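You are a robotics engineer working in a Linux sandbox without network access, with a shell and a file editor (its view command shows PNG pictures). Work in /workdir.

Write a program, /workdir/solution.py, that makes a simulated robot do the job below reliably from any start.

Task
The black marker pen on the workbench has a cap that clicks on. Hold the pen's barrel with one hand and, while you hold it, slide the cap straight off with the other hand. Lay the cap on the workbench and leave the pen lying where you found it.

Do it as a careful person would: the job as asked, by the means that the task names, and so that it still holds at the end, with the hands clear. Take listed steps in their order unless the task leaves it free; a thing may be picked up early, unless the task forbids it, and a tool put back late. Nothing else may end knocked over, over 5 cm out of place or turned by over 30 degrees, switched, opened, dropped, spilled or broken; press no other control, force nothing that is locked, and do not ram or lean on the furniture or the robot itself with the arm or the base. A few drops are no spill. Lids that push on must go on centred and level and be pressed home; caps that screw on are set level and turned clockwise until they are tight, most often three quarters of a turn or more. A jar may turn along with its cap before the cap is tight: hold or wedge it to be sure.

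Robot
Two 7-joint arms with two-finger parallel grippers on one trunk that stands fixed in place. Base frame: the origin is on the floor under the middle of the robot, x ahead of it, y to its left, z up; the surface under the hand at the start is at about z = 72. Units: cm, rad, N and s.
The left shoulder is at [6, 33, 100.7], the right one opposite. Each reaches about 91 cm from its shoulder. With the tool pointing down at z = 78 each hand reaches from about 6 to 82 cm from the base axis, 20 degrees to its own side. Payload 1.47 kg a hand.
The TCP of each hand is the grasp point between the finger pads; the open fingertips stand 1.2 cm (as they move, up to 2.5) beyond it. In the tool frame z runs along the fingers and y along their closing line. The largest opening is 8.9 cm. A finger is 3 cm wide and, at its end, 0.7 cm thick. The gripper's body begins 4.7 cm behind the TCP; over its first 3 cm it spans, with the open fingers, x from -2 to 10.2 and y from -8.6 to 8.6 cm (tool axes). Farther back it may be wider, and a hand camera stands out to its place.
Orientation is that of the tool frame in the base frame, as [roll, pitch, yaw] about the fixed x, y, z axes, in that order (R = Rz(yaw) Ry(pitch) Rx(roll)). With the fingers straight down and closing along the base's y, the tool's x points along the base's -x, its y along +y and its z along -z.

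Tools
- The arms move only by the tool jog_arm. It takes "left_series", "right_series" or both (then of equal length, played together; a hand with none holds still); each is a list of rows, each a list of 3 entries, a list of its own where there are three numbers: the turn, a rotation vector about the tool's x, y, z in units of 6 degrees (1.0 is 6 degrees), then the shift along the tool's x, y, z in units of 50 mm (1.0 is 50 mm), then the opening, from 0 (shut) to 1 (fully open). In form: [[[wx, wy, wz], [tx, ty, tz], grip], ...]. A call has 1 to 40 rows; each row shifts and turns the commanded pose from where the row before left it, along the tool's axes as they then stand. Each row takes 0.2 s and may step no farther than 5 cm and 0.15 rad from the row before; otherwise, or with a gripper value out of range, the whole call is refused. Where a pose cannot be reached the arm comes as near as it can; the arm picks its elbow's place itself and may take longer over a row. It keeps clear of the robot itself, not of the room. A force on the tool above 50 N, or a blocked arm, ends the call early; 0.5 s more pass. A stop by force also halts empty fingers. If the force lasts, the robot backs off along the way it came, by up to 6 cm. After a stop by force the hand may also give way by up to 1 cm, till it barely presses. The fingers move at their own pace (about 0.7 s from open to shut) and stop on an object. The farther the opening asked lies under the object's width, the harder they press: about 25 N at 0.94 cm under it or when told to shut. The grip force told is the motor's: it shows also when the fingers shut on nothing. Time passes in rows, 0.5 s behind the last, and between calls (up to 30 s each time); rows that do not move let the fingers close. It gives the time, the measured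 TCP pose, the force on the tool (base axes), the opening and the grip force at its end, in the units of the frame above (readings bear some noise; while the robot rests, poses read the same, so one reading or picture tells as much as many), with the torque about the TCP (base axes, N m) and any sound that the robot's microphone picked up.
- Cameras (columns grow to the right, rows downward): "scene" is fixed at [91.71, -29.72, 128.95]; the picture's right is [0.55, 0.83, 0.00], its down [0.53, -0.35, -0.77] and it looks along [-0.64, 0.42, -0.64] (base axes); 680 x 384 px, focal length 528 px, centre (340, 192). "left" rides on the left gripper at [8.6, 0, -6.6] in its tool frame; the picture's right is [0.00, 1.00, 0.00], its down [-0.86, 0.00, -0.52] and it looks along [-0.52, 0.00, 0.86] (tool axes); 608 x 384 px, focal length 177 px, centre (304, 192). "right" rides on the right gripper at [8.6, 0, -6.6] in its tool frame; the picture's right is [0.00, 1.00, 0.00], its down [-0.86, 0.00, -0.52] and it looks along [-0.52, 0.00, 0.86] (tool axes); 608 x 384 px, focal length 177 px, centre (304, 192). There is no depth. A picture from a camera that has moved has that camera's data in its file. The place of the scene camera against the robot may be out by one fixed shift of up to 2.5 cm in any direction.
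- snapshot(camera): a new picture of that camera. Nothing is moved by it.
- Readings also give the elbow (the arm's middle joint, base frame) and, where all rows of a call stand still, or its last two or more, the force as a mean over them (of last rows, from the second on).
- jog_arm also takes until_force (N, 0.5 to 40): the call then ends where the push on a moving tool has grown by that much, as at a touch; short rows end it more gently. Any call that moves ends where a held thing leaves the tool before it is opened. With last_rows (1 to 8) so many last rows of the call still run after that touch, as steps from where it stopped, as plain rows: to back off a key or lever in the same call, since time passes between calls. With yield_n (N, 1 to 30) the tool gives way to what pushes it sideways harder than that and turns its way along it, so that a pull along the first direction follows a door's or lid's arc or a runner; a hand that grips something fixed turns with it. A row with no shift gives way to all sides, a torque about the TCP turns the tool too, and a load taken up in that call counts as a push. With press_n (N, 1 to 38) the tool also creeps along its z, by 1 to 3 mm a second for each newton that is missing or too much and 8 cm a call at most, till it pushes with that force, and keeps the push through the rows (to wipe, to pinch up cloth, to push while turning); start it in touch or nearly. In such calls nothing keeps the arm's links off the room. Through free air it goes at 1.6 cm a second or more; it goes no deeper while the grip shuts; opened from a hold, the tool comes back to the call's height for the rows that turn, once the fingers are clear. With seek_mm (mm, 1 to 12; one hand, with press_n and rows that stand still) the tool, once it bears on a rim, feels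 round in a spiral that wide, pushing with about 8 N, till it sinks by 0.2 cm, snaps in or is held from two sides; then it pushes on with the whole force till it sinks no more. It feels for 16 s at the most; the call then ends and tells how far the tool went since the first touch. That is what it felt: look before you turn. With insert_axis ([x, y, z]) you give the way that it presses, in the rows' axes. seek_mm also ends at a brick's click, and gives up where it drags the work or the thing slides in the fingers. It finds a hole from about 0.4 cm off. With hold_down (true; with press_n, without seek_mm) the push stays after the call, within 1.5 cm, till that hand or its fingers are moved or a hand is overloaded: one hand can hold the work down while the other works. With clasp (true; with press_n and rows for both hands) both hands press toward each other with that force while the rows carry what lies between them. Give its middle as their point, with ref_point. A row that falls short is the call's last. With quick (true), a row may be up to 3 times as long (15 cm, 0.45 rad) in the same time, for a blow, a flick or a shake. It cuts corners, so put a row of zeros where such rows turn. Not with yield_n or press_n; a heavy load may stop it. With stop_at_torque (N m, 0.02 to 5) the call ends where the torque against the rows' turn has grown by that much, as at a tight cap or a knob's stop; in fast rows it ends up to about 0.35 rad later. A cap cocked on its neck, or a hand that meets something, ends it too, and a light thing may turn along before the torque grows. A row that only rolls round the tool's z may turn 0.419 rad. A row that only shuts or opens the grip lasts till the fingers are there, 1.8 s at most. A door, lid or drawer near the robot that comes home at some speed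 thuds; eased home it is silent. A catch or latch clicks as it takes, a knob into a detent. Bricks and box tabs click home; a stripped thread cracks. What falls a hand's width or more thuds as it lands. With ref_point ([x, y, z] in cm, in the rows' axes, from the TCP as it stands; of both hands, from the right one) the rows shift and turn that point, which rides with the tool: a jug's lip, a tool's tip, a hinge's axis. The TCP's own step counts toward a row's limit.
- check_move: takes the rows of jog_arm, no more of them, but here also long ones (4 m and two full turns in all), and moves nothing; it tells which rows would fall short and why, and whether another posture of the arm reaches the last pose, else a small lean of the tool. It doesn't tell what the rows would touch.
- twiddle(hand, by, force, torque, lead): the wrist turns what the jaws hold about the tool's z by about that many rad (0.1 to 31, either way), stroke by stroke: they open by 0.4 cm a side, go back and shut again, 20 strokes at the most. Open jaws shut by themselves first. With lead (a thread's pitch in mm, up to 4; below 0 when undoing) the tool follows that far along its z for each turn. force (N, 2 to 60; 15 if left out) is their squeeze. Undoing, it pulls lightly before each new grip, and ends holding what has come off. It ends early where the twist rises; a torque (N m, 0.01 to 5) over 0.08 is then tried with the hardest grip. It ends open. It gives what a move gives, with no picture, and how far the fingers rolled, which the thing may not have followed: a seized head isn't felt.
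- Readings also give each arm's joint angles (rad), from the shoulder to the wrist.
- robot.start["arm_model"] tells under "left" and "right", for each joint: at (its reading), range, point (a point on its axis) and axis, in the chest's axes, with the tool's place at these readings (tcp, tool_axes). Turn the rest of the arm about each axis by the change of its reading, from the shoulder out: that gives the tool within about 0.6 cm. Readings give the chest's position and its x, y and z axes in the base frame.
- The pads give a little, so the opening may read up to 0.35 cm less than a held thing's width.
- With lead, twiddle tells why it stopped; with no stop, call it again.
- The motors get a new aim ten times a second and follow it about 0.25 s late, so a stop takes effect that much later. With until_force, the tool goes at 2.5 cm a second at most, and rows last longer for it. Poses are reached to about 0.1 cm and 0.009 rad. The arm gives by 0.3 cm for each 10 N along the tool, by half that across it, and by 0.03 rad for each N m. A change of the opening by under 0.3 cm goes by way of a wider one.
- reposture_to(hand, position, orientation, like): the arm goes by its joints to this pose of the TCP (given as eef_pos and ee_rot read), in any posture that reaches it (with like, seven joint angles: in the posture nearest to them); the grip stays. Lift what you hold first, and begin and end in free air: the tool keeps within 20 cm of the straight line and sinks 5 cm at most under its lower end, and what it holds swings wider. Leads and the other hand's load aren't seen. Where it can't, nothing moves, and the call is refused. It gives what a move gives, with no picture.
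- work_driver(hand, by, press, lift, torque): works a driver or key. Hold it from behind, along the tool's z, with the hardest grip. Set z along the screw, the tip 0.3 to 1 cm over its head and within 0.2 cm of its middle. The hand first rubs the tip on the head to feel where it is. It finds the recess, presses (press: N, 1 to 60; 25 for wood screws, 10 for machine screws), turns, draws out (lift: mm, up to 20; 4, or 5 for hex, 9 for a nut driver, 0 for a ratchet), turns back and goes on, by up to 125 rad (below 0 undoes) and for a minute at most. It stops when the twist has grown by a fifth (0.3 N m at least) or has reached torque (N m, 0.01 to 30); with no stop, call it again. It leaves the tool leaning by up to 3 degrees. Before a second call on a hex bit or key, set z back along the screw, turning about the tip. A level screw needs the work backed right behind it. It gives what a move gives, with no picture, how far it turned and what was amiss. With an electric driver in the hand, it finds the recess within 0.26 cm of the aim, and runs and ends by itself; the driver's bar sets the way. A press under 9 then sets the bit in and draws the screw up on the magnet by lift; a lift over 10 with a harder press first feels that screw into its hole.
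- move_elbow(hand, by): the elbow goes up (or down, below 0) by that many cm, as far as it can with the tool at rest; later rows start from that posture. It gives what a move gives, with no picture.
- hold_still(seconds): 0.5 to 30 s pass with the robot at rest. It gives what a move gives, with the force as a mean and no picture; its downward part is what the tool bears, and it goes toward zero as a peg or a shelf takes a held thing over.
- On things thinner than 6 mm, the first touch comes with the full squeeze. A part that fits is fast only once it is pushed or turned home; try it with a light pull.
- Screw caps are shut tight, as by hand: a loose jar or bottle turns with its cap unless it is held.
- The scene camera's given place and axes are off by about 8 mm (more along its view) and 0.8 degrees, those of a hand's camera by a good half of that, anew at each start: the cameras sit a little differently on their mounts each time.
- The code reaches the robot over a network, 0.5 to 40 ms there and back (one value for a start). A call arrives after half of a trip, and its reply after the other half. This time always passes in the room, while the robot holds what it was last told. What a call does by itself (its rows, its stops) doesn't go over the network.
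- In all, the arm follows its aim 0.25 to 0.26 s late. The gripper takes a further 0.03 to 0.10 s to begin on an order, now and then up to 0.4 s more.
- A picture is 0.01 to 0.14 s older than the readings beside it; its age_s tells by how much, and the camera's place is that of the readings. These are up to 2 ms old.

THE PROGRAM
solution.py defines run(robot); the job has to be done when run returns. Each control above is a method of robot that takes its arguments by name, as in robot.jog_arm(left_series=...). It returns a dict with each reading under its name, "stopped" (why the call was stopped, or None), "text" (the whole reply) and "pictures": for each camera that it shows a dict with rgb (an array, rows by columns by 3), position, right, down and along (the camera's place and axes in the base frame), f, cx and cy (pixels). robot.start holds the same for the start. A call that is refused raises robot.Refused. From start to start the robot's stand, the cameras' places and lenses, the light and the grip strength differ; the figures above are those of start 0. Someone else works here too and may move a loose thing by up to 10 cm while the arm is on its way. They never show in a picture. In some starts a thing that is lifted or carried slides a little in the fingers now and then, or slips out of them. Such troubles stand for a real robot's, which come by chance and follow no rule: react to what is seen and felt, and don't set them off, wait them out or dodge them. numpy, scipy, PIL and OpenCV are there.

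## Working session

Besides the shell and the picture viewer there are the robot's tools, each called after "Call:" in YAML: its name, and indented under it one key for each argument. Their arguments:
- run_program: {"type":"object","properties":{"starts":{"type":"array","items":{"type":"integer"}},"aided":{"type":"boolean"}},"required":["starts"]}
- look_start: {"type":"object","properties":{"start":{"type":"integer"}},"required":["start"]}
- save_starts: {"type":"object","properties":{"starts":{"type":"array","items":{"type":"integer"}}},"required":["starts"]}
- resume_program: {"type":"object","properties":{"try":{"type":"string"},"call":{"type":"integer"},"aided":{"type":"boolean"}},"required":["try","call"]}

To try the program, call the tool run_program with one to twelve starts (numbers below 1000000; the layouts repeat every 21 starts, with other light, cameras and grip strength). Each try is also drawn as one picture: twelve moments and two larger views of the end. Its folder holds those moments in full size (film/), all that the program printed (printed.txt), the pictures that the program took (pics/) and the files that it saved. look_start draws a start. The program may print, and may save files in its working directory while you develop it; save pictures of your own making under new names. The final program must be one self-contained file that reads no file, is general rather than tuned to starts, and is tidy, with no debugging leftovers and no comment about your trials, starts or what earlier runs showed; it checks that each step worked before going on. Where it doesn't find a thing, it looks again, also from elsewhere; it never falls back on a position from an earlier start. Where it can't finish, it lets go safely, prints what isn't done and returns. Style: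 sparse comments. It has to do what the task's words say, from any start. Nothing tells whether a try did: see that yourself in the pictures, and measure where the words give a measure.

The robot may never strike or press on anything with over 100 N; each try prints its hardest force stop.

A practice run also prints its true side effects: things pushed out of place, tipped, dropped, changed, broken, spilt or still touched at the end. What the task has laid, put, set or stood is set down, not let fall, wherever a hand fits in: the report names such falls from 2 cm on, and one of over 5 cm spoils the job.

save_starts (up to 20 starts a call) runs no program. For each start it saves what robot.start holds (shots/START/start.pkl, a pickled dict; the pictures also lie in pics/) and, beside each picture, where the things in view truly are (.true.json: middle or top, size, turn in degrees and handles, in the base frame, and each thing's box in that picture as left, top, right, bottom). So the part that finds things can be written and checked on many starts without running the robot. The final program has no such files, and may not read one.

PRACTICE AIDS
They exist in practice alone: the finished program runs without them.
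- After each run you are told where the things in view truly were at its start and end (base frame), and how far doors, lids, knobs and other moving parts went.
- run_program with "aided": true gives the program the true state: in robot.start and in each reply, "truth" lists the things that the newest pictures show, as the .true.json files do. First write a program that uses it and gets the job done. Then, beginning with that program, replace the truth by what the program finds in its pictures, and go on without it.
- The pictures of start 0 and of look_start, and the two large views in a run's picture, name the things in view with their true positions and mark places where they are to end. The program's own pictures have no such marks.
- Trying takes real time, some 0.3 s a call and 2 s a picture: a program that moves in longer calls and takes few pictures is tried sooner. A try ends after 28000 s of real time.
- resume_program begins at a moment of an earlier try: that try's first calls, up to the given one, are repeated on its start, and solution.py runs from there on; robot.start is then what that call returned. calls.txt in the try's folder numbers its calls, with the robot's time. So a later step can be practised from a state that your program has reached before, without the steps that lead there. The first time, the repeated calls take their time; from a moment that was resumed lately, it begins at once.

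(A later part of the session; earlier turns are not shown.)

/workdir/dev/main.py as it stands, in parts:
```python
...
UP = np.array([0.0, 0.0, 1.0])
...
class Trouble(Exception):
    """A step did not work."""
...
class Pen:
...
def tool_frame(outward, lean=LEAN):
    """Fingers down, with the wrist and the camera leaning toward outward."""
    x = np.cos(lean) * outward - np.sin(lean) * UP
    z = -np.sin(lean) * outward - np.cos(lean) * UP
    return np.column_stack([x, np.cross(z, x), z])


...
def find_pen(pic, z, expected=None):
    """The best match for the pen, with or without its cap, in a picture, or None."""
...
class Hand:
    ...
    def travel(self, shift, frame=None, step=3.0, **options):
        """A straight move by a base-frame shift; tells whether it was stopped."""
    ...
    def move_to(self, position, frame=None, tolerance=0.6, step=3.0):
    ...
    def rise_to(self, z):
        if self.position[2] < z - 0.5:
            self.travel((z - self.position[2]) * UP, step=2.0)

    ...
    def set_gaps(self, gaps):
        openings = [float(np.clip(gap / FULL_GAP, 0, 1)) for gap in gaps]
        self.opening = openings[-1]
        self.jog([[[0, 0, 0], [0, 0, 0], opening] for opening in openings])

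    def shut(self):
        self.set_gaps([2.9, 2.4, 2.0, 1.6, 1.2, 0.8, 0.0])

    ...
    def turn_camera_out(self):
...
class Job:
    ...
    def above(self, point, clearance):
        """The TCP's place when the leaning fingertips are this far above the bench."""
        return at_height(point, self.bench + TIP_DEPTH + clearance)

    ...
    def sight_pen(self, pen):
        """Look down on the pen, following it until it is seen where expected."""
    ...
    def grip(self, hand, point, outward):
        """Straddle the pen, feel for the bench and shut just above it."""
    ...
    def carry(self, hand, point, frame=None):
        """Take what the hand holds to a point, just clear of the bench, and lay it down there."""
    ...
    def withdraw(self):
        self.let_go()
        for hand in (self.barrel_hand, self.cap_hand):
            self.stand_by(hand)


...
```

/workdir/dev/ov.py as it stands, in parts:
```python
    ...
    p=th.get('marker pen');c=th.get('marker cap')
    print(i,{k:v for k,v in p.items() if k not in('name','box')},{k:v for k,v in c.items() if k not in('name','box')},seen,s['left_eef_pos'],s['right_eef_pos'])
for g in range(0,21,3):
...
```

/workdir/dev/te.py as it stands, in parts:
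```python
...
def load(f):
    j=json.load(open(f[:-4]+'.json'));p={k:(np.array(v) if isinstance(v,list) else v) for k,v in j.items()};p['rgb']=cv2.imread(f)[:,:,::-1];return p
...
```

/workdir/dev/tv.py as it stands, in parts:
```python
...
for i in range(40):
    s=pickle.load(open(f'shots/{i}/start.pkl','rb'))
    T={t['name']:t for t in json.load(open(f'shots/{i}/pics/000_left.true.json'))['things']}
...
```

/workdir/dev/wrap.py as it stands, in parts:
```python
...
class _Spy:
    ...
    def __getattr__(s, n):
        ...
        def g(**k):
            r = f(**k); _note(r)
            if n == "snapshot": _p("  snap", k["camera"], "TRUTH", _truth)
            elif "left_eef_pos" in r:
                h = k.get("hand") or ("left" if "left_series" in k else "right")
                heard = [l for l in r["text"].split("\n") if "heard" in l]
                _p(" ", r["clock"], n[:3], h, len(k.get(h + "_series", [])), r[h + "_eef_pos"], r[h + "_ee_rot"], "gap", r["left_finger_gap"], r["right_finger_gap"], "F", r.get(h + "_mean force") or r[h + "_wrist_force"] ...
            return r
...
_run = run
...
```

View /workdir/dev/t.png

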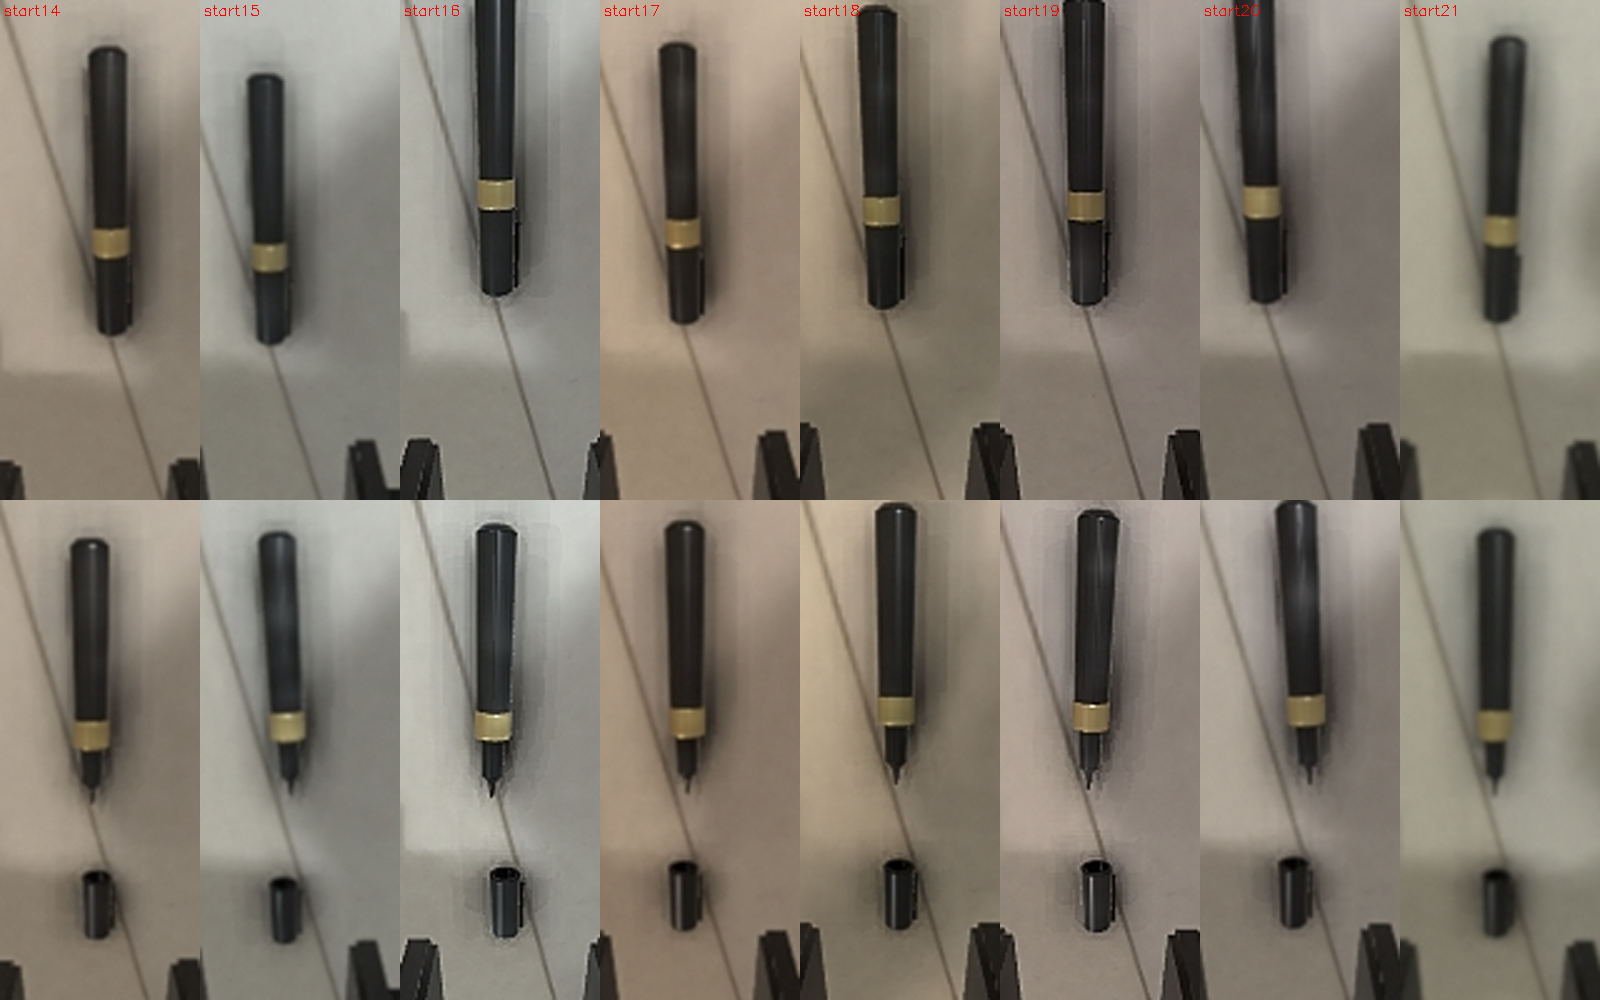

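```bash
cd /workdir; python - <<'E'
import pickle
keys={}
for i in range(40):
    s=pickle.load(open(f'shots/{i}/start.pkl','rb'))
    keys[tuple(s['left_eef_pos'])+tuple(s['right_eef_pos'])]=i
print(len(keys))
open('dev/keys.py','w').write('\n_KEYS='+repr({tuple(map(float,k)):v for k,v in keys.items()})+'\n')
E
cat > dev/faults.py <<'E'

def _prelude(spy, shift, yaw):
    job = Job(spy)
    pen = find_pen(spy.start["pictures"]["right"], job.pen_z)
    for h in job.body.hands.values(): h.turn_camera_out()
    pen, _ = job.sight_pen(pen)
    job.barrel_hand.move_to(job.above(pen.band - 2*pen.axis, 4), tool_frame(-pen.axis))
    job.grip(job.barrel_hand, pen.band - 2*pen.axis, -pen.axis)
    axis = Rotation.from_euler("z", yaw, degrees=True).apply(pen.axis)
    job.carry(job.barrel_hand, pen.band - 2*pen.axis + np.append(shift, 0), tool_frame(-axis))
    job.withdraw()
    spy.snapshot(camera="right"); print("after prelude", _truth)
    spy.start = {**job.body.readings, "pictures": spy.start["pictures"]}

def _once(owner, name, make):
    orig = getattr(owner, name)
    def first(*a, **k):
        setattr(owner, name, orig)
        return make(orig, *a, **k)
    setattr(owner, name, first)

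def _stale(shift, blind):
    def make(orig, self, pen):
        if blind:
            f = globals()["find_pen"]
            def none(*a, **k):
                globals()["find_pen"] = f
            globals()["find_pen"] = none
        return orig(self, Pen(pen.band + np.append(shift, 0), pen.axis, pen.front))
    _once(Job, "hold_barrel", make)

def _cap_slips(after):
    def make(orig, self, pen):
        self.cap_hand.travel(after * pen.axis, step=0.3)
        self.cap_hand.set_gaps([2.5]); self.cap_hand.travel(4 * pen.axis, step=0.5); self.cap_hand.rise_to(78); self.cap_hand.shut()
        raise Trouble("a hand lost its hold during the pull (injected)")
    _once(Job, "pull_cap", make)

def _barrel_slips():
    def make(orig, self, pen):
        self.barrel_hand.set_gaps([2.5])
        return orig(self, pen)
    _once(Job, "pull_cap", make)

def _drop():
    def make(orig, self, hand, point, frame=None):
        hand.travel(0.6 * UP, step=0.3); hand.set_gaps([3.0])
        return orig(self, hand, point, frame)
    _once(Job, "carry", make)

def run(robot):
    spy = _Spy(robot)
    n = _KEYS[tuple(map(float, list(robot.start["left_eef_pos"]) + list(robot.start["right_eef_pos"])))]
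    if n == 22: _prelude(spy, (6, -3), 0)
    if n == 23: _prelude(spy, (-7, 7), 25)
    if n == 24: _prelude(spy, (0, -10), -30)
    if n == 25: _stale((-5, 3), False)
    if n == 26: _stale((2.2, 0), True)
    if n == 27: _stale((0, 3.5), True)
    if n == 28: _stale((0, -2.5), True)
    if n == 29: _cap_slips(1.4)
    if n == 30: _barrel_slips()
    if n == 31: _drop()
    if n == 32: spy.start = {**robot.start, "pictures": {c: {**p, "rgb": p["rgb"] * 0 + 100} for c, p in robot.start["pictures"].items()}}
    if n == 33: _prelude(spy, (0, 10), 0)
    _run(spy)
E
cat dev/main.py dev/wrap.py dev/keys.py dev/faults.py > solution.py
```

```text
40
```

Call:
run_program:
  starts: [22,23,24,25,26,27]
  aided: true

```text
start 22: the program ran to its end; ended at 95 s after 60 calls; force stops 0; side effects: marker was pushed out of place; picture: runs/008_start22/film.png
truly, at the start (base frame, cm): marker pen middle [50.1, 1.7, 72.8], turned 0.0 degrees; rouge packet middle [42.3, 27.2, 72.3], turned -128.0 degrees; dividers leg middle [66.9, -12.4, 72.4], turned to 0.0 degrees (shut 0.0, open 70.0); marker cap middle [50.1, 5.6, 72.8], turned 0.0 degrees; brass dividers middle [70.1, -11.1, 72.4], turned 14.0 degrees; brass vase middle [71.4, 3.7, 85.6], turned 10.0 degrees; small card box middle [70.8, -5.7, 72.8], turned -22.0 degrees; card box tray middle [72.3, -6.3, 72.6], slid to 1.7 (shut 0.0, open 3.2); centre punch middle [75.6, -6.7, 72.3], turned -136.0 degrees; tweezers arm middle [80.5, -15.1, 72.4], turned to -0.0 degrees (shut 0.0, open 6.0); steel tweezers middle [81.0, -14.5, 72.4], turned -16.0 degrees; fringed seat cushion middle [69.2, -49.3, 74.7]; brass vase middle [86.8, 1.1, 85.6], turned -40.0 degrees
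truly, at the end (base frame, cm): marker pen middle [56.3, -1.3, 72.7], turned 174.0 degrees; rouge packet middle [42.3, 27.2, 72.3], turned -128.0 degrees; marker cap middle [56.1, 9.3, 72.7], turned 0.0 degrees; dividers leg middle [66.9, -12.4, 72.4], turned to 0.0 degrees (shut 0.0, open 70.0); brass dividers middle [70.1, -11.1, 72.4], turned 14.0 degrees; brass vase middle [71.4, 3.7, 85.6], turned 10.0 degrees; small card box middle [70.8, -5.7, 72.8], turned -22.0 degrees; card box tray middle [72.3, -6.3, 72.6], slid to 1.7 (shut 0.0, open 3.2); centre punch middle [75.6, -6.7, 72.3], turned -136.0 degrees; tweezers arm middle [80.5, -15.1, 72.4], turned to -0.0 degrees (shut 0.0, open 6.0); steel tweezers middle [81.0, -14.5, 72.4], turned -16.0 degrees; fringed seat cushion middle [69.2, -49.3, 74.7]
truly, parts that move: dividers leg turns from 0 (shut) to 70 (open) degrees: 0 at the start, 0 to 0 on the way, 0 at the end; card box tray slides from 0 (shut) to 32 (open) mm: 17 at the start, 17 to 17 on the way, 17 at the end; tweezers arm turns from 0 (shut) to 6 (open) degrees: -0 at the start, -0 to -0 on the way, -0 at the end
after prelude {'pen': ([56.1, -1.3, 72.8], 1.0), 'cap': ([56.1, 2.6, 72.8], 1.0)}
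Done: the cap lies on the bench and the pen where it was found.

start 23: the program ran to its end; ended at 103 s after 63 calls; force stops 0; side effects: marker was pushed out of place; picture: runs/008_start23/film.png
truly, at the start (base frame, cm): marker pen middle [55.1, 1.7, 72.8], turned 0.0 degrees; dividers leg middle [71.9, -12.4, 72.4], turned to 0.0 degrees (shut 0.0, open 70.0); brass dividers middle [75.1, -11.1, 72.4], turned 14.0 degrees; rouge packet middle [47.3, 27.2, 72.3], turned -128.0 degrees; small card box middle [75.8, -5.7, 72.8], turned -22.0 degrees; card box tray middle [77.3, -6.3, 72.6], slid to 1.7 (shut 0.0, open 3.2); brass vase middle [76.4, 3.7, 85.6], turned 10.0 degrees; centre punch middle [80.6, -6.7, 72.3], turned -136.0 degrees; tweezers arm middle [85.5, -15.1, 72.4], turned to -0.0 degrees (shut 0.0, open 6.0); steel tweezers middle [86.0, -14.5, 72.4], turned -16.0 degrees; marker cap middle [55.1, 5.6, 72.8], turned 0.0 degrees; fringed seat cushion middle [74.2, -49.3, 74.7]; brass vase middle [91.8, 1.1, 85.6], turned -40.0 degrees
truly, at the end (base frame, cm): marker pen middle [48.0, 8.7, 72.7], turned -160.0 degrees; marker cap middle [43.8, 18.1, 72.7], turned 23.0 degrees; rouge packet middle [47.3, 27.2, 72.3], turned -128.0 degrees; dividers leg middle [71.9, -12.4, 72.4], turned to 0.0 degrees (shut 0.0, open 70.0); brass dividers middle [75.1, -11.1, 72.4], turned 14.0 degrees; brass vase middle [76.4, 3.7, 85.6], turned 10.0 degrees; small card box middle [75.8, -5.7, 72.8], turned -22.0 degrees; card box tray middle [77.3, -6.3, 72.6], slid to 1.7 (shut 0.0, open 3.2); centre punch middle [80.6, -6.7, 72.3], turned -136.0 degrees; fringed seat cushion middle [74.2, -49.3, 74.7]; tweezers arm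 middle [85.5, -15.1, 72.4], turned to -0.0 degrees (shut 0.0, open 6.0); steel tweezers middle [86.0, -14.5, 72.4], turned -16.0 degrees
truly, parts that move: dividers leg turns from 0 (shut) to 70 (open) degrees: 0 at the start, 0 to 0 on the way, 0 at the end; card box tray slides from 0 (shut) to 32 (open) mm: 17 at the start, 17 to 17 on the way, 17 at the end; tweezers arm turns from 0 (shut) to 6 (open) degrees: -0 at the start, -0 to -0 on the way, -0 at the end
after prelude {'pen': ([47.8, 8.5, 72.8], 25.0), 'cap': ([46.1, 12.1, 72.8], 25.0)}
Done: the cap lies on the bench and the pen where it was found.

start 24: the program ran to its end; ended at 101 s after 60 calls; force stops 0; side effects: marker was pushed out of place; picture: runs/008_start24/film.png
truly, at the start (base frame, cm): marker pen middle [60.1, 1.7, 72.8], turned 0.0 degrees; rouge packet middle [52.3, 27.2, 72.3], turned -128.0 degrees; marker cap middle [60.1, 5.6, 72.8], turned 0.0 degrees; brass vase middle [81.4, 3.7, 85.6], turned 10.0 degrees; small card box middle [80.8, -5.7, 72.8], turned -22.0 degrees; card box tray middle [82.3, -6.3, 72.6], slid to 1.7 (shut 0.0, open 3.2); brass dividers middle [80.1, -11.1, 72.4], turned 14.0 degrees; dividers leg middle [76.9, -12.4, 72.4], turned to 0.0 degrees (shut 0.0, open 70.0)
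truly, at the end (base frame, cm): marker pen middle [60.8, -8.6, 72.7], turned 143.0 degrees; rouge packet middle [52.3, 27.2, 72.3], turned -128.0 degrees; marker cap middle [65.8, 0.4, 72.7], turned -30.0 degrees; dividers leg middle [76.9, -12.4, 72.4], turned to 0.0 degrees (shut 0.0, open 70.0); brass dividers middle [80.1, -11.1, 72.4], turned 14.0 degrees; brass vase middle [81.4, 3.7, 85.6], turned 10.0 degrees; small card box middle [80.8, -5.7, 72.8], turned -22.0 degrees; card box tray middle [82.3, -6.3, 72.6], slid to 1.7 (shut 0.0, open 3.2)
truly, parts that move: card box tray slides from 0 (shut) to 32 (open) mm: 17 at the start, 17 to 17 on the way, 17 at the end; dividers leg turns from 0 (shut) to 70 (open) degrees: 0 at the start, 0 to 0 on the way, 0 at the end; tweezers arm turns from 0 (shut) to 6 (open) degrees: -0 at the start, -0 to -0 on the way, -0 at the end
after prelude {'pen': ([60.5, -8.4, 72.8], -30.0), 'cap': ([62.4, -5.0, 72.8], -30.0)}
Done: the cap lies on the bench and the pen where it was found.

start 25: the program ran to its end; ended at 75 s after 43 calls; force stops 0; side effects: none; picture: runs/008_start25/film.png
truly, at the start (base frame, cm): marker pen middle [50.1, 1.7, 72.8], turned 0.0 degrees; rouge packet middle [42.3, 27.2, 72.3], turned -128.0 degrees; marker cap middle [50.1, 5.6, 72.8], turned 0.0 degrees; brass vase middle [71.4, 3.7, 85.6], turned 10.0 degrees; dividers leg middle [66.9, -12.4, 72.4], turned to 0.0 degrees (shut 0.0, open 70.0); brass dividers middle [70.1, -11.1, 72.4], turned 14.0 degrees; small card box middle [70.8, -5.7, 72.8], turned -22.0 degrees; card box tray middle [72.3, -6.3, 72.6], slid to 1.7 (shut 0.0, open 3.2); centre punch middle [75.6, -6.7, 72.3], turned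 -136.0 degrees
truly, at the end (base frame, cm): marker pen middle [50.2, 1.7, 72.7], turned 0.0 degrees; marker cap middle [50.1, 12.4, 72.7], turned -1.0 degrees; rouge packet middle [42.3, 27.2, 72.3], turned -128.0 degrees; dividers leg middle [66.9, -12.4, 72.4], turned to 0.0 degrees (shut 0.0, open 70.0); brass dividers middle [70.1, -11.1, 72.4], turned 14.0 degrees; brass vase middle [71.4, 3.7, 85.6], turned 10.0 degrees; small card box middle [70.8, -5.7, 72.8], turned -22.0 degrees; card box tray middle [72.3, -6.3, 72.6], slid to 1.7 (shut 0.0, open 3.2); centre punch middle [75.6, -6.7, 72.3], turned -136.0 degrees; tweezers arm middle [80.5, -15.1, 72.4], turned to -0.0 degrees (shut 0.0, open 6.0); steel tweezers middle [81.0, -14.5, 72.4], turned -16.0 degrees; fringed seat cushion middle [69.2, -49.3, 74.7]
truly, parts that move: dividers leg turns from 0 (shut) to 70 (open) degrees: 0 at the start, 0 to 0 on the way, 0 at the end; card box tray slides from 0 (shut) to 32 (open) mm: 17 at the start, 17 to 17 on the way, 17 at the end; tweezers arm turns from 0 (shut) to 6 (open) degrees: -0 at the start, -0 to -0 on the way, -0 at the end
Trying again: the right fingers did not get hold of the pen.
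Done: the cap lies on the bench and the pen where it was found.

start 26: the program ran to its end; ended at 70 s after 42 calls; force stops 0; side effects: none; picture: runs/008_start26/film.png
truly, at the start (base frame, cm): marker pen middle [55.1, 1.7, 72.8], turned 0.0 degrees; dividers leg middle [71.9, -12.4, 72.4], turned to 0.0 degrees (shut 0.0, open 70.0); brass dividers middle [75.1, -11.1, 72.4], turned 14.0 degrees; rouge packet middle [47.3, 27.2, 72.3], turned -128.0 degrees; marker cap middle [55.1, 5.6, 72.8], turned 0.0 degrees; small card box middle [75.8, -5.7, 72.8], turned -22.0 degrees; brass vase middle [76.4, 3.7, 85.6], turned 10.0 degrees; card box tray middle [77.3, -6.3, 72.6], slid to 1.7 (shut 0.0, open 3.2); tweezers arm middle [85.5, -15.1, 72.4], turned to -0.0 degrees (shut 0.0, open 6.0); steel tweezers middle [86.0, -14.5, 72.4], turned -16.0 degrees; fringed seat cushion middle [74.2, -49.3, 74.7]
truly, at the end (base frame, cm): marker pen middle [55.3, 1.7, 72.7], turned 17.0 degrees; rouge packet middle [47.3, 27.2, 72.3], turned -128.0 degrees; marker cap middle [55.0, 12.1, 72.7], turned -1.0 degrees; dividers leg middle [71.9, -12.4, 72.4], turned to 0.0 degrees (shut 0.0, open 70.0); brass dividers middle [75.1, -11.1, 72.4], turned 14.0 degrees; brass vase middle [76.4, 3.7, 85.6], turned 10.0 degrees; small card box middle [75.8, -5.7, 72.8], turned -22.0 degrees; card box tray middle [77.3, -6.3, 72.6], slid to 1.7 (shut 0.0, open 3.2); centre punch middle [80.6, -6.7, 72.3], turned -136.0 degrees; fringed seat cushion middle [74.2, -49.3, 74.7]; tweezers arm middle [85.5, -15.1, 72.4], turned to -0.0 degrees (shut 0.0, open 6.0); steel tweezers middle [86.0, -14.5, 72.4], turned -16.0 degrees
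truly, parts that move: dividers leg turns from 0 (shut) to 70 (open) degrees: 0 at the start, 0 to 0 on the way, 0 at the end; card box tray slides from 0 (shut) to 32 (open) mm: 17 at the start, 17 to 17 on the way, 17 at the end; tweezers arm turns from 0 (shut) to 6 (open) degrees: -0 at the start, -0 to -0 on the way, -0 at the end
Trying again: the right fingers did not get down to the bench.
Done: the cap lies on the bench and the pen where it was found.

start 27: the program ran to its end; ended at 79 s after 45 calls; force stops 0; side effects: none; picture: runs/008_start27/film.png
truly, at the start (base frame, cm): marker pen middle [50.1, 1.7, 72.8], turned 0.0 degrees; marker cap middle [50.1, 5.6, 72.8], turned 0.0 degrees; rouge packet middle [42.3, 27.2, 72.3], turned -128.0 degrees; dividers leg middle [66.9, -12.4, 72.4], turned to 0.0 degrees (shut 0.0, open 70.0); brass dividers middle [70.1, -11.1, 72.4], turned 14.0 degrees; brass vase middle [71.4, 3.7, 85.6], turned 10.0 degrees; small card box middle [70.8, -5.7, 72.8], turned -22.0 degrees; card box tray middle [72.3, -6.3, 72.6], slid to 1.7 (shut 0.0, open 3.2); centre punch middle [75.6, -6.7, 72.3], turned -136.0 degrees; tweezers arm middle [80.5, -15.1, 72.4], turned to -0.0 degrees (shut 0.0, open 6.0); steel tweezers middle [81.0, -14.5, 72.4], turned -16.0 degrees; brass vase middle [86.8, 1.1, 85.6], turned -40.0 degrees; fringed seat cushion middle [69.2, -49.3, 74.7]
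truly, at the end (base frame, cm): marker pen middle [49.8, 1.8, 72.7], turned 4.0 degrees; marker cap middle [50.4, 12.1, 72.7], turned -1.0 degrees; rouge packet middle [42.3, 27.2, 72.3], turned -128.0 degrees; dividers leg middle [66.9, -12.4, 72.4], turned to 0.0 degrees (shut 0.0, open 70.0); brass dividers middle [70.1, -11.1, 72.4], turned 14.0 degrees; brass vase middle [71.4, 3.7, 85.6], turned 10.0 degrees; small card box middle [70.8, -5.7, 72.8], turned -22.0 degrees; card box tray middle [72.3, -6.3, 72.6], slid to 1.7 (shut 0.0, open 3.2); centre punch middle [75.6, -6.7, 72.3], turned -136.0 degrees; tweezers arm middle [80.5, -15.1, 72.4], turned to -0.0 degrees (shut 0.0, open 6.0); steel tweezers middle [81.0, -14.5, 72.4], turned -16.0 degrees; fringed seat cushion middle [69.2, -49.3, 74.7]
truly, parts that move: dividers leg turns from 0 (shut) to 70 (open) degrees: 0 at the start, 0 to 0 on the way, 0 at the end; card box tray slides from 0 (shut) to 32 (open) mm: 17 at the start, 17 to 17 on the way, 17 at the end; tweezers arm turns from 0 (shut) to 6 (open) degrees: -0 at the start, -0 to -0 on the way, -0 at the end
Trying again: the pen is not held by the end of its barrel.
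Done: the cap lies on the bench and the pen where it was found.
```

Call:
run_program:
  starts: [28,29,30,31,32,33]
  aided: true

```text
start 28: the program ran to its end; ended at 83 s after 45 calls; force stops 0; side effects: none; picture: runs/009_start28/film.png
truly, at the start (base frame, cm): marker pen middle [55.1, 1.7, 72.8], turned 0.0 degrees; rouge packet middle [47.3, 27.3, 72.3], turned -128.0 degrees; marker cap middle [55.1, 5.6, 72.8], turned 0.0 degrees; brass vase middle [76.4, 3.7, 85.6], turned 10.0 degrees; brass dividers middle [75.1, -11.1, 72.4], turned 14.0 degrees; dividers leg middle [71.9, -12.4, 72.4], turned to 0.0 degrees (shut 0.0, open 70.0); small card box middle [75.8, -5.7, 72.8], turned -22.0 degrees; card box tray middle [77.3, -6.3, 72.6], slid to 1.7 (shut 0.0, open 3.2); brass vase middle [91.8, 1.1, 85.6], turned -40.0 degrees; centre punch middle [80.6, -6.7, 72.3], turned -136.0 degrees; denim rag middle [97.0, 15.6, 72.2], its own corners [[88.4, 21.7, 72.1], [89.4, 7.4, 72.1], [104.9, 10.6, 72.1], [103.4, 22.9, 72.3]], 100% lying open
truly, at the end (base frame, cm): marker pen middle [55.9, 1.8, 72.7], turned 175.0 degrees; rouge packet middle [47.3, 27.3, 72.3], turned -128.0 degrees; marker cap middle [56.6, 12.3, 72.8], turned 176.0 degrees; dividers leg middle [71.9, -12.4, 72.4], turned to 0.0 degrees (shut 0.0, open 70.0); brass dividers middle [75.1, -11.1, 72.4], turned 14.0 degrees; brass vase middle [76.4, 3.7, 85.6], turned 10.0 degrees; small card box middle [75.8, -5.7, 72.8], turned -22.0 degrees; card box tray middle [77.3, -6.3, 72.6], slid to 1.7 (shut 0.0, open 3.2); centre punch middle [80.6, -6.7, 72.3], turned -136.0 degrees; fringed seat cushion middle [74.2, -49.3, 74.7]; tweezers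 arm middle [85.5, -15.0, 72.4], turned to -0.0 degrees (shut 0.0, open 6.0); steel tweezers middle [86.0, -14.5, 72.4], turned -16.0 degrees
truly, parts that move: dividers leg turns from 0 (shut) to 70 (open) degrees: 0 at the start, 0 to 0 on the way, 0 at the end; card box tray slides from 0 (shut) to 32 (open) mm: 17 at the start, 17 to 17 on the way, 17 at the end; tweezers arm turns from 0 (shut) to 6 (open) degrees: -0 at the start, -0 to -0 on the way, -0 at the end
Trying again: the right fingers did not get hold of the pen.
Done: the cap lies on the bench and the pen where it was found.

start 29: the program ran to its end; ended at 102 s after 56 calls; force stops 0; side effects: none; picture: runs/009_start29/film.png
truly, at the start (base frame, cm): marker pen middle [50.1, 1.7, 72.8], turned 0.0 degrees; dividers leg middle [66.9, -12.4, 72.4], turned to 0.0 degrees (shut 0.0, open 70.0); brass dividers middle [70.1, -11.1, 72.4], turned 14.0 degrees; rouge packet middle [42.3, 27.3, 72.3], turned -128.0 degrees; small card box middle [70.8, -5.7, 72.8], turned -22.0 degrees; marker cap middle [50.1, 5.6, 72.8], turned 0.0 degrees; brass vase middle [71.4, 3.7, 85.6], turned 10.0 degrees; card box tray middle [72.3, -6.3, 72.6], slid to 1.7 (shut 0.0, open 3.2); tweezers arm middle [80.5, -15.0, 72.4], turned to -0.0 degrees (shut 0.0, open 6.0); steel tweezers middle [81.0, -14.5, 72.4], turned -16.0 degrees; fringed seat cushion middle [69.2, -49.3, 74.7]; brass vase middle [86.8, 1.1, 85.6], turned -40.0 degrees
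truly, at the end (base frame, cm): marker pen middle [50.1, 1.8, 72.7], turned 2.0 degrees; marker cap middle [50.0, 12.2, 72.7], turned -2.0 degrees; rouge packet middle [42.3, 27.3, 72.3], turned -128.0 degrees; dividers leg middle [66.9, -12.4, 72.4], turned to 0.0 degrees (shut 0.0, open 70.0); brass dividers middle [70.1, -11.1, 72.4], turned 14.0 degrees; brass vase middle [71.4, 3.7, 85.6], turned 10.0 degrees; small card box middle [70.8, -5.7, 72.8], turned -22.0 degrees; card box tray middle [72.3, -6.3, 72.6], slid to 1.7 (shut 0.0, open 3.2); centre punch middle [75.6, -6.7, 72.3], turned -136.0 degrees; tweezers arm middle [80.5, -15.0, 72.4], turned to -0.0 degrees (shut 0.0, open 6.0); steel tweezers middle [81.0, -14.5, 72.4], turned -16.0 degrees; fringed seat cushion middle [69.2, -49.3, 74.7]
truly, parts that move: dividers leg turns from 0 (shut) to 70 (open) degrees: 0 at the start, 0 to 0 on the way, 0 at the end; card box tray slides from 0 (shut) to 32 (open) mm: 17 at the start, 17 to 17 on the way, 17 at the end; tweezers arm turns from 0 (shut) to 6 (open) degrees: -0 at the start, -0 to -0 on the way, -0 at the end
Trying again: a hand lost its hold during the pull (injected).
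Done: the cap lies on the bench and the pen where it was found.

start 30: the program ran to its end; ended at 133 s after 81 calls; force stops 0; side effects: none; picture: runs/009_start30/film.png
truly, at the start (base frame, cm): marker pen middle [55.1, 1.7, 72.8], turned 0.0 degrees; rouge packet middle [47.3, 27.2, 72.3], turned -128.0 degrees; brass vase middle [76.4, 3.7, 85.6], turned 10.0 degrees; dividers leg middle [71.9, -12.4, 72.4], turned to 0.0 degrees (shut 0.0, open 70.0); brass dividers middle [75.1, -11.1, 72.4], turned 14.0 degrees; marker cap middle [55.1, 5.6, 72.8], turned 0.0 degrees; small card box middle [75.8, -5.7, 72.8], turned -22.0 degrees; card box tray middle [77.3, -6.3, 72.6], slid to 1.7 (shut 0.0, open 3.2); tweezers arm middle [85.5, -15.1, 72.4], turned to -0.0 degrees (shut 0.0, open 6.0); centre punch middle [80.6, -6.7, 72.3], turned -136.0 degrees; steel tweezers middle [86.0, -14.5, 72.4], turned -16.0 degrees; fringed seat cushion middle [74.2, -49.3, 74.7]; brass vase middle [91.8, 1.1, 85.6], turned -40.0 degrees; denim rag middle [97.0, 15.6, 72.2], its own corners [[88.4, 21.7, 72.1], [89.4, 7.4, 72.1], [104.9, 10.6, 72.1], [103.4, 22.8, 72.3]], 100% lying open
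truly, at the end (base frame, cm): marker pen middle [55.2, 1.9, 72.7], turned 178.0 degrees; rouge packet middle [47.3, 27.2, 72.3], turned -128.0 degrees; marker cap middle [55.3, 17.0, 72.7], turned 0.0 degrees; dividers leg middle [71.9, -12.4, 72.4], turned to 0.0 degrees (shut 0.0, open 70.0); brass dividers middle [75.1, -11.1, 72.4], turned 14.0 degrees; brass vase middle [76.4, 3.7, 85.6], turned 10.0 degrees; small card box middle [75.8, -5.7, 72.8], turned -22.0 degrees; card box tray middle [77.3, -6.3, 72.6], slid to 1.7 (shut 0.0, open 3.2); centre punch middle [80.6, -6.7, 72.3], turned -136.0 degrees; fringed seat cushion middle [74.2, -49.3, 74.7]; tweezers arm middle [85.5, -15.1, 72.4], turned to -0.0 degrees (shut 0.0, open 6.0); steel tweezers middle [86.0, -14.5, 72.4], turned -16.0 degrees
truly, parts that move: dividers leg turns from 0 (shut) to 70 (open) degrees: 0 at the start, 0 to 0 on the way, 0 at the end; card box tray slides from 0 (shut) to 32 (open) mm: 17 at the start, 17 to 17 on the way, 17 at the end; tweezers arm turns from 0 (shut) to 6 (open) degrees: -0 at the start, -0 to -0 on the way, -0 at the end
Trying again: a hand lost its hold during the pull.
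Done: the cap lies on the bench and the pen where it was found.

start 31: the program ran to its end; ended at 63 s after 34 calls; force stops 0; side effects: none; picture: runs/009_start31/film.png
truly, at the start (base frame, cm): marker pen middle [55.1, 1.7, 72.8], turned 0.0 degrees; brass vase middle [76.4, 3.7, 85.6], turned 10.0 degrees; rouge packet middle [47.3, 27.2, 72.3], turned -128.0 degrees; marker cap middle [55.1, 5.6, 72.8], turned 0.0 degrees; dividers leg middle [71.9, -12.4, 72.4], turned to 0.0 degrees (shut 0.0, open 70.0); brass dividers middle [75.1, -11.1, 72.4], turned 14.0 degrees; fringed seat cushion middle [74.2, -49.3, 74.7]; small card box middle [75.8, -5.7, 72.8], turned -22.0 degrees; card box tray middle [77.3, -6.3, 72.6], slid to 1.7 (shut 0.0, open 3.2); tweezers arm middle [85.5, -15.1, 72.4], turned to -0.0 degrees (shut 0.0, open 6.0); steel tweezers middle [86.0, -14.5, 72.4], turned -16.0 degrees; centre punch middle [80.6, -6.7, 72.3], turned -136.0 degrees; brass vase middle [91.8, 1.1, 85.6], turned -40.0 degrees; denim rag middle [97.0, 15.6, 72.2], its own corners [[88.4, 21.7, 72.1], [89.4, 7.4, 72.1], [104.9, 10.6, 72.1], [103.4, 22.8, 72.3]], 100% lying open
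truly, at the end (base frame, cm): marker pen middle [54.9, 1.7, 72.7], turned -1.0 degrees; rouge packet middle [47.3, 27.2, 72.3], turned -128.0 degrees; marker cap middle [54.8, 9.5, 72.7], turned -2.0 degrees; dividers leg middle [71.9, -12.4, 72.4], turned to 0.0 degrees (shut 0.0, open 70.0); brass dividers middle [75.1, -11.1, 72.4], turned 14.0 degrees; brass vase middle [76.4, 3.7, 85.6], turned 10.0 degrees; small card box middle [75.8, -5.7, 72.8], turned -22.0 degrees; card box tray middle [77.3, -6.3, 72.6], slid to 1.7 (shut 0.0, open 3.2); centre punch middle [80.6, -6.7, 72.3], turned -136.0 degrees; fringed seat cushion middle [74.2, -49.3, 74.7]; tweezers arm middle [85.5, -15.1, 72.4], turned to -0.0 degrees (shut 0.0, open 6.0); steel tweezers middle [86.0, -14.5, 72.4], turned -16.0 degrees
truly, parts that move: dividers leg turns from 0 (shut) to 70 (open) degrees: 0 at the start, 0 to 0 on the way, 0 at the end; card box tray slides from 0 (shut) to 32 (open) mm: 17 at the start, 17 to 17 on the way, 17 at the end; tweezers arm turns from 0 (shut) to 6 (open) degrees: -0 at the start, -0 to -0 on the way, -0 at the end
Done: the cap lies on the bench and the pen where it was found.

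start 32: the program ran to its end; ended at 68 s after 46 calls; force stops 0; side effects: none; picture: runs/009_start32/film.png
truly, at the start (base frame, cm): marker pen middle [55.1, 1.7, 72.8], turned 0.0 degrees; rouge packet middle [47.3, 27.2, 72.3], turned -128.0 degrees; marker cap middle [55.1, 5.6, 72.8], turned 0.0 degrees; brass vase middle [76.4, 3.7, 85.6], turned 10.0 degrees; dividers leg middle [71.9, -12.4, 72.4], turned to 0.0 degrees (shut 0.0, open 70.0); brass dividers middle [75.1, -11.1, 72.4], turned 14.0 degrees; small card box middle [75.8, -5.7, 72.8], turned -22.0 degrees; card box tray middle [77.3, -6.3, 72.6], slid to 1.7 (shut 0.0, open 3.2); centre punch middle [80.6, -6.7, 72.3], turned -136.0 degrees; tweezers arm middle [85.5, -15.1, 72.4], turned to -0.0 degrees (shut 0.0, open 6.0); steel tweezers middle [86.0, -14.5, 72.4], turned -16.0 degrees; fringed seat cushion middle [74.2, -49.3, 74.7]; brass vase middle [91.8, 1.1, 85.6], turned -40.0 degrees; denim rag middle [97.0, 15.6, 72.2], its own corners [[88.4, 21.7, 72.1], [89.4, 7.4, 72.1], [104.9, 10.6, 72.1], [103.4, 22.8, 72.3]], 100% lying open
truly, at the end (base frame, cm): marker pen middle [55.6, 1.7, 72.7], turned 178.0 degrees; rouge packet middle [47.3, 27.2, 72.3], turned -128.0 degrees; marker cap middle [55.2, 12.1, 72.7], turned -1.0 degrees; dividers leg middle [71.9, -12.4, 72.4], turned to 0.0 degrees (shut 0.0, open 70.0); brass dividers middle [75.1, -11.1, 72.4], turned 14.0 degrees; brass vase middle [76.4, 3.7, 85.6], turned 10.0 degrees; small card box middle [75.8, -5.7, 72.8], turned -22.0 degrees; card box tray middle [77.3, -6.3, 72.6], slid to 1.7 (shut 0.0, open 3.2); centre punch middle [80.6, -6.7, 72.3], turned -136.0 degrees;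 fringed seat cushion middle [74.2, -49.3, 74.7]; tweezers arm middle [85.5, -15.1, 72.4], turned to -0.0 degrees (shut 0.0, open 6.0); steel tweezers middle [86.0, -14.5, 72.4], turned -16.0 degrees
truly, parts that move: dividers leg turns from 0 (shut) to 70 (open) degrees: 0 at the start, 0 to 0 on the way, 0 at the end; card box tray slides from 0 (shut) to 32 (open) mm: 17 at the start, 17 to 17 on the way, 17 at the end; tweezers arm turns from 0 (shut) to 6 (open) degrees: -0 at the start, -0 to -0 on the way, -0 at the end
Done: the cap lies on the bench and the pen where it was found.

start 33: the program ran to its end; ended at 98 s after 58 calls; force stops 0; side effects: marker was pushed out of place; picture: runs/009_start33/film.png
truly, at the start (base frame, cm): marker pen middle [55.1, 1.7, 72.8], turned 0.0 degrees; rouge packet middle [47.3, 27.2, 72.3], turned -128.0 degrees; marker cap middle [55.1, 5.6, 72.8], turned 0.0 degrees; brass vase middle [76.4, 3.7, 85.6], turned 10.0 degrees; dividers leg middle [71.9, -12.4, 72.4], turned to 0.0 degrees (shut 0.0, open 70.0); brass dividers middle [75.1, -11.1, 72.4], turned 14.0 degrees; small card box middle [75.8, -5.7, 72.8], turned -22.0 degrees; card box tray middle [77.3, -6.3, 72.6], slid to 1.7 (shut 0.0, open 3.2)
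truly, at the end (base frame, cm): marker pen middle [55.2, 11.8, 72.7], turned 1.0 degrees; rouge packet middle [47.3, 27.2, 72.3], turned -128.0 degrees; marker cap middle [55.0, 22.4, 72.7], turned 0.0 degrees; dividers leg middle [71.9, -12.4, 72.4], turned to 0.0 degrees (shut 0.0, open 70.0); brass dividers middle [75.1, -11.1, 72.4], turned 14.0 degrees; brass vase middle [76.4, 3.7, 85.6], turned 10.0 degrees; small card box middle [75.8, -5.7, 72.8], turned -22.0 degrees; card box tray middle [77.3, -6.3, 72.6], slid to 1.7 (shut 0.0, open 3.2); centre punch middle [80.6, -6.7, 72.3], turned -136.0 degrees; fringed seat cushion middle [74.2, -49.3, 74.7]; tweezers arm middle [85.5, -15.1, 72.4], turned to -0.0 degrees (shut 0.0, open 6.0); steel tweezers middle [86.0, -14.5, 72.4], turned -16.0 degrees
truly, parts that move: dividers leg turns from 0 (shut) to 70 (open) degrees: 0 at the start, 0 to 0 on the way, 0 at the end; card box tray slides from 0 (shut) to 32 (open) mm: 17 at the start, 17 to 17 on the way, 17 at the end; tweezers arm turns from 0 (shut) to 6 (open) degrees: -0 at the start, -0 to -0 on the way, -0 at the end
after prelude {'pen': ([55.2, 11.8, 72.8], 1.0), 'cap': ([55.1, 15.7, 72.8], 1.0)}
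Done: the cap lies on the bench and the pen where it was found.
```

View /workdir/runs/008_start26/film.png

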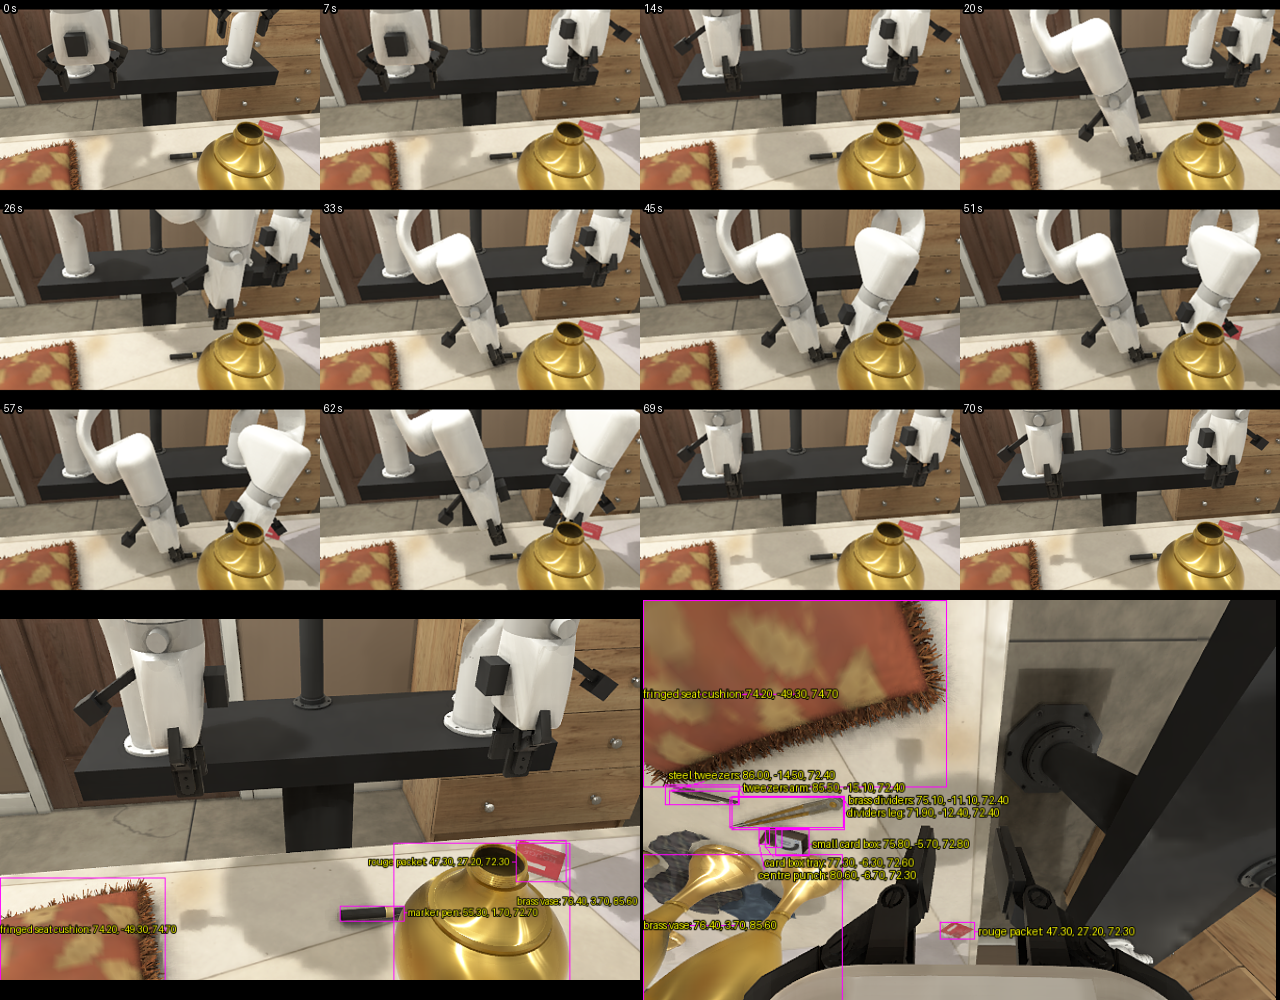

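```bash
cd /workdir; cut -c1-175 runs/009_start28/log.txt | sed -n 8,62p; python - <<'E'
import pickle,numpy as np
np.set_printoptions(precision=2,suppress=True,linewidth=200)
for h in ('left','right'):
    P=np.array([list(s[h+'_eef_pos'])+list(np.abs(s[h+'_ee_rot']))+list(s[h+'_joint angles']) for s in (pickle.load(open(f'shots/{i}/start.pkl','rb')) for i in range(40))])
    print(h,P.min(0),P.max(0),sep='\n')
E
```

```text
  snap right TRUTH {'pen': ([55.1, 1.7, 72.8], 0.0), 'cap': ([55.1, 5.6, 72.8], 0.0)}
find_pen Pen(band=array([55.11,  3.2 , 72.76]), axis=array([0.02, 1.  , 0.  ]), front=np.float64(3.996063735590364))
  21.2 jog right 5 [55.07, -4.09, 78.53] [-3.136, 0.333, -1.595] gap 3.78 3.84 F [0.6, -0.6, -0.1] 
  snap right TRUTH {'pen': ([55.1, 1.7, 72.8], 0.0), 'cap': ([55.1, 5.6, 72.8], 0.0)}
  22.8 jog right 1 [54.99, -4.36, 77.43] [3.138, 0.337, -1.599] gap 3.78 3.84 F [-0.5, 0.3, 0.6] 
  26.5 jog right 23 [55.01, -4.53, 74.81] [3.138, 0.337, -1.599] gap 3.78 3.84 F [0.1, 0.1, 0.1] stopped in row 16 (right hand): the force on the tool changed by as much as wa
  27.2 jog right 1 [54.99, -4.44, 74.95] [3.138, 0.337, -1.599] gap 3.78 3.84 F [-0.2, -0.4, 0.3] 
  30.9 jog right 7 [55.24, -4.59, 75.33] [-3.14, 0.34, -1.599] gap 3.78 0.01 F [0.03, -0.33, 0.45] stopped in row 7 (right hand): the held thing left the tool; the commanded p
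  34.0 jog right 10 [55.24, -4.63, 75.31] [-3.14, 0.342, -1.599] gap 3.78 3.84 F [0.14, -0.07, 0.45] 
  35.4 jog right 4 [55.11, -4.55, 81.83] [-3.14, 0.34, -1.599] gap 3.78 3.84 F [0.5, 0.6, 0.3] 
  36.1 jog left 1 [46.01, 25.17, 89.99] [3.141, 0.0, 1.571] gap 3.78 3.84 F [0.5, 0.0, 0.5] 
  37.8 jog right 5 [55.55, 8.35, 85.18] [-3.138, 0.0, -1.595] gap 3.78 3.84 F [-1.4, 0.0, -0.1] 
  snap right TRUTH {'pen': ([56.0, 1.8, 72.8], 175.0), 'cap': ([56.2, 5.7, 72.8], 175.0)}
find_pen Pen(band=array([56.05,  3.27, 72.76]), axis=array([0.07, 1.  , 0.  ]), front=np.float64(3.9986599597315804))
  40.2 jog right 4 [55.78, -1.75, 78.81] [3.138, 0.33, -1.641] gap 3.78 3.84 F [0.8, 0.7, 0.7] 
  snap right TRUTH {'pen': ([56.0, 1.8, 72.8], 175.0), 'cap': ([56.2, 5.7, 72.8], 175.0)}
find_pen Pen(band=array([56.04,  2.85, 72.76]), axis=array([0.07, 1.  , 0.  ]), front=np.float64(4.097595685466383))
  42.0 jog right 1 [55.51, -2.03, 77.24] [3.14, 0.332, -1.641] gap 3.78 3.84 F [0.2, 1.1, -1.0] 
  42.7 jog right 1 [55.73, -1.76, 77.25] [3.14, 0.33, -1.641] gap 3.78 3.84 F [0.2, 0.1, -0.2] 
  46.2 jog right 23 [55.65, -1.69, 74.79] [3.14, 0.33, -1.641] gap 3.78 3.84 F [0.5, -0.7, 0.0] stopped in row 15 (right hand): the force on the tool changed by as much as was
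  47.0 jog right 1 [55.56, -1.64, 74.9] [3.14, 0.33, -1.641] gap 3.78 3.84 F [-0.1, 0.1, -0.6] 
  49.1 jog right 7 [55.61, -1.67, 74.9] [3.14, 0.33, -1.641] gap 3.78 1.42 F [-0.03, -0.01, 0.11] 
  51.4 jog left 8 [56.13, 8.09, 81.57] [-3.138, 0.332, 1.499] gap 3.78 1.42 F [0.3, 0.2, -0.5] 
  snap left TRUTH {'pen': ([55.9, 1.8, 72.8], 174.0), 'cap': ([56.1, 5.7, 72.8], 174.0)}
free_spot [56.58 12.26 72.72]
  52.8 jog left 4 [56.09, 6.23, 77.57] [3.138, 0.335, 1.506] gap 3.78 1.42 F [0.2, 0.4, -0.3] 
  53.5 jog left 1 [56.27, 6.26, 77.27] [-3.14, 0.323, 1.498] gap 3.78 1.42 F [-0.2, 0.2, 0.4] 
  56.9 jog left 23 [56.42, 6.25, 74.8] [-3.14, 0.323, 1.499] gap 3.78 1.42 F [-0.9, 0.1, 0.8] stopped in row 14 (left hand): the force on the tool changed by as much as was as
  57.6 jog left 1 [56.44, 6.26, 74.88] [-3.14, 0.323, 1.499] gap 3.78 1.42 F [-0.2, 0.5, 0.4] 
  60.1 jog left 7 [56.24, 6.24, 74.88] [-3.136, 0.323, 1.496] gap 1.77 1.42 F [-1.39, 0.48, 0.47] 
  63.7 jog left 15 [56.77, 10.4, 74.87] [-3.138, 0.325, 1.498] gap 1.77 1.42 F [0.4, -0.5, 0.0]  heard: pop
  64.6 jog left 2 [56.73, 10.31, 75.5] [-3.138, 0.323, 1.497] gap 1.77 1.42 F [-0.1, -0.1, -0.2] 
  65.9 jog left 4 [56.6, 12.76, 75.39] [-3.138, 0.324, 1.497] gap 1.77 1.42 F [-0.1, -0.1, -0.3] 
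  67.4 jog left 8 [56.65, 12.87, 74.88] [-3.138, 0.324, 1.497] gap 1.77 1.42 F [0.2, -0.4, 0.7] stopped in row 5 (left hand): the force on the tool changed by as much as was a
  69.8 jog left 8 [56.64, 12.87, 74.88] [-3.138, 0.323, 1.498] gap 3.78 1.42 F [-0.04, 0.08, 0.11] 
  72.5 jog right 9 [55.62, -1.66, 74.92] [3.14, 0.33, -1.64] gap 3.78 3.83 F [0.01, -0.05, -0.11] 
  73.8 jog left 4 [56.51, 12.95, 81.64] [-3.136, 0.323, 1.498] gap 3.78 3.83 F [0.8, 0.0, -0.3] 
  75.3 jog right 4 [55.65, -1.93, 81.81] [3.141, 0.33, -1.64] gap 3.78 3.83 F [-0.6, -0.1, -0.6] 
  77.3 jog left 7 [45.96, 25.42, 89.97] [3.138, 0.007, 1.576] gap 3.78 3.83 F [1.0, -0.5, 0.2] 
  78.6 jog right 4 [56.34, 8.43, 84.85] [3.142, 0.0, -1.644] gap 3.78 3.83 F [0.3, -1.3, -0.3] 
  snap right TRUTH {'pen': ([55.9, 1.8, 72.7], 175.0), 'cap': ([56.6, 12.3, 72.8], 176.0)}
find_pen Pen(band=array([55.93,  3.29, 72.73]), axis=array([0.07, 1.  , 0.  ]), front=np.float64(2.6418691263071605))
find_cap [56.46 11.92 72.73]
  81.7 jog right 11 [46.12, -20.08, 90.21] [-3.138, 0.002, -1.571] gap 3.78 3.83 F [-0.3, 0.5, -0.2] 
  82.6 jog left 2 [46.02, 19.95, 90.01] [3.136, -0.001, 1.571] gap 3.78 3.83 F [0.4, -0.3, -0.7] 
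left
[40.84 15.34 92.06  3.14  0.    3.14 -0.59 -0.9  -1.7   1.62 -0.89  0.99 -2.86]
[ 62.1   32.19 102.62   3.14   0.     3.14   2.3    0.53   0.9    2.24   0.     1.61  -2.4 ]
right
[ 41.45 -29.7   91.74   3.14   0.     3.14  -1.35  -0.67  -1.55   1.64  -0.81   1.02  -2.83]
[ 60.48 -13.07 102.62   3.14   0.     3.14   1.98   0.8    1.73   2.2   -0.     1.46  -2.35]
```

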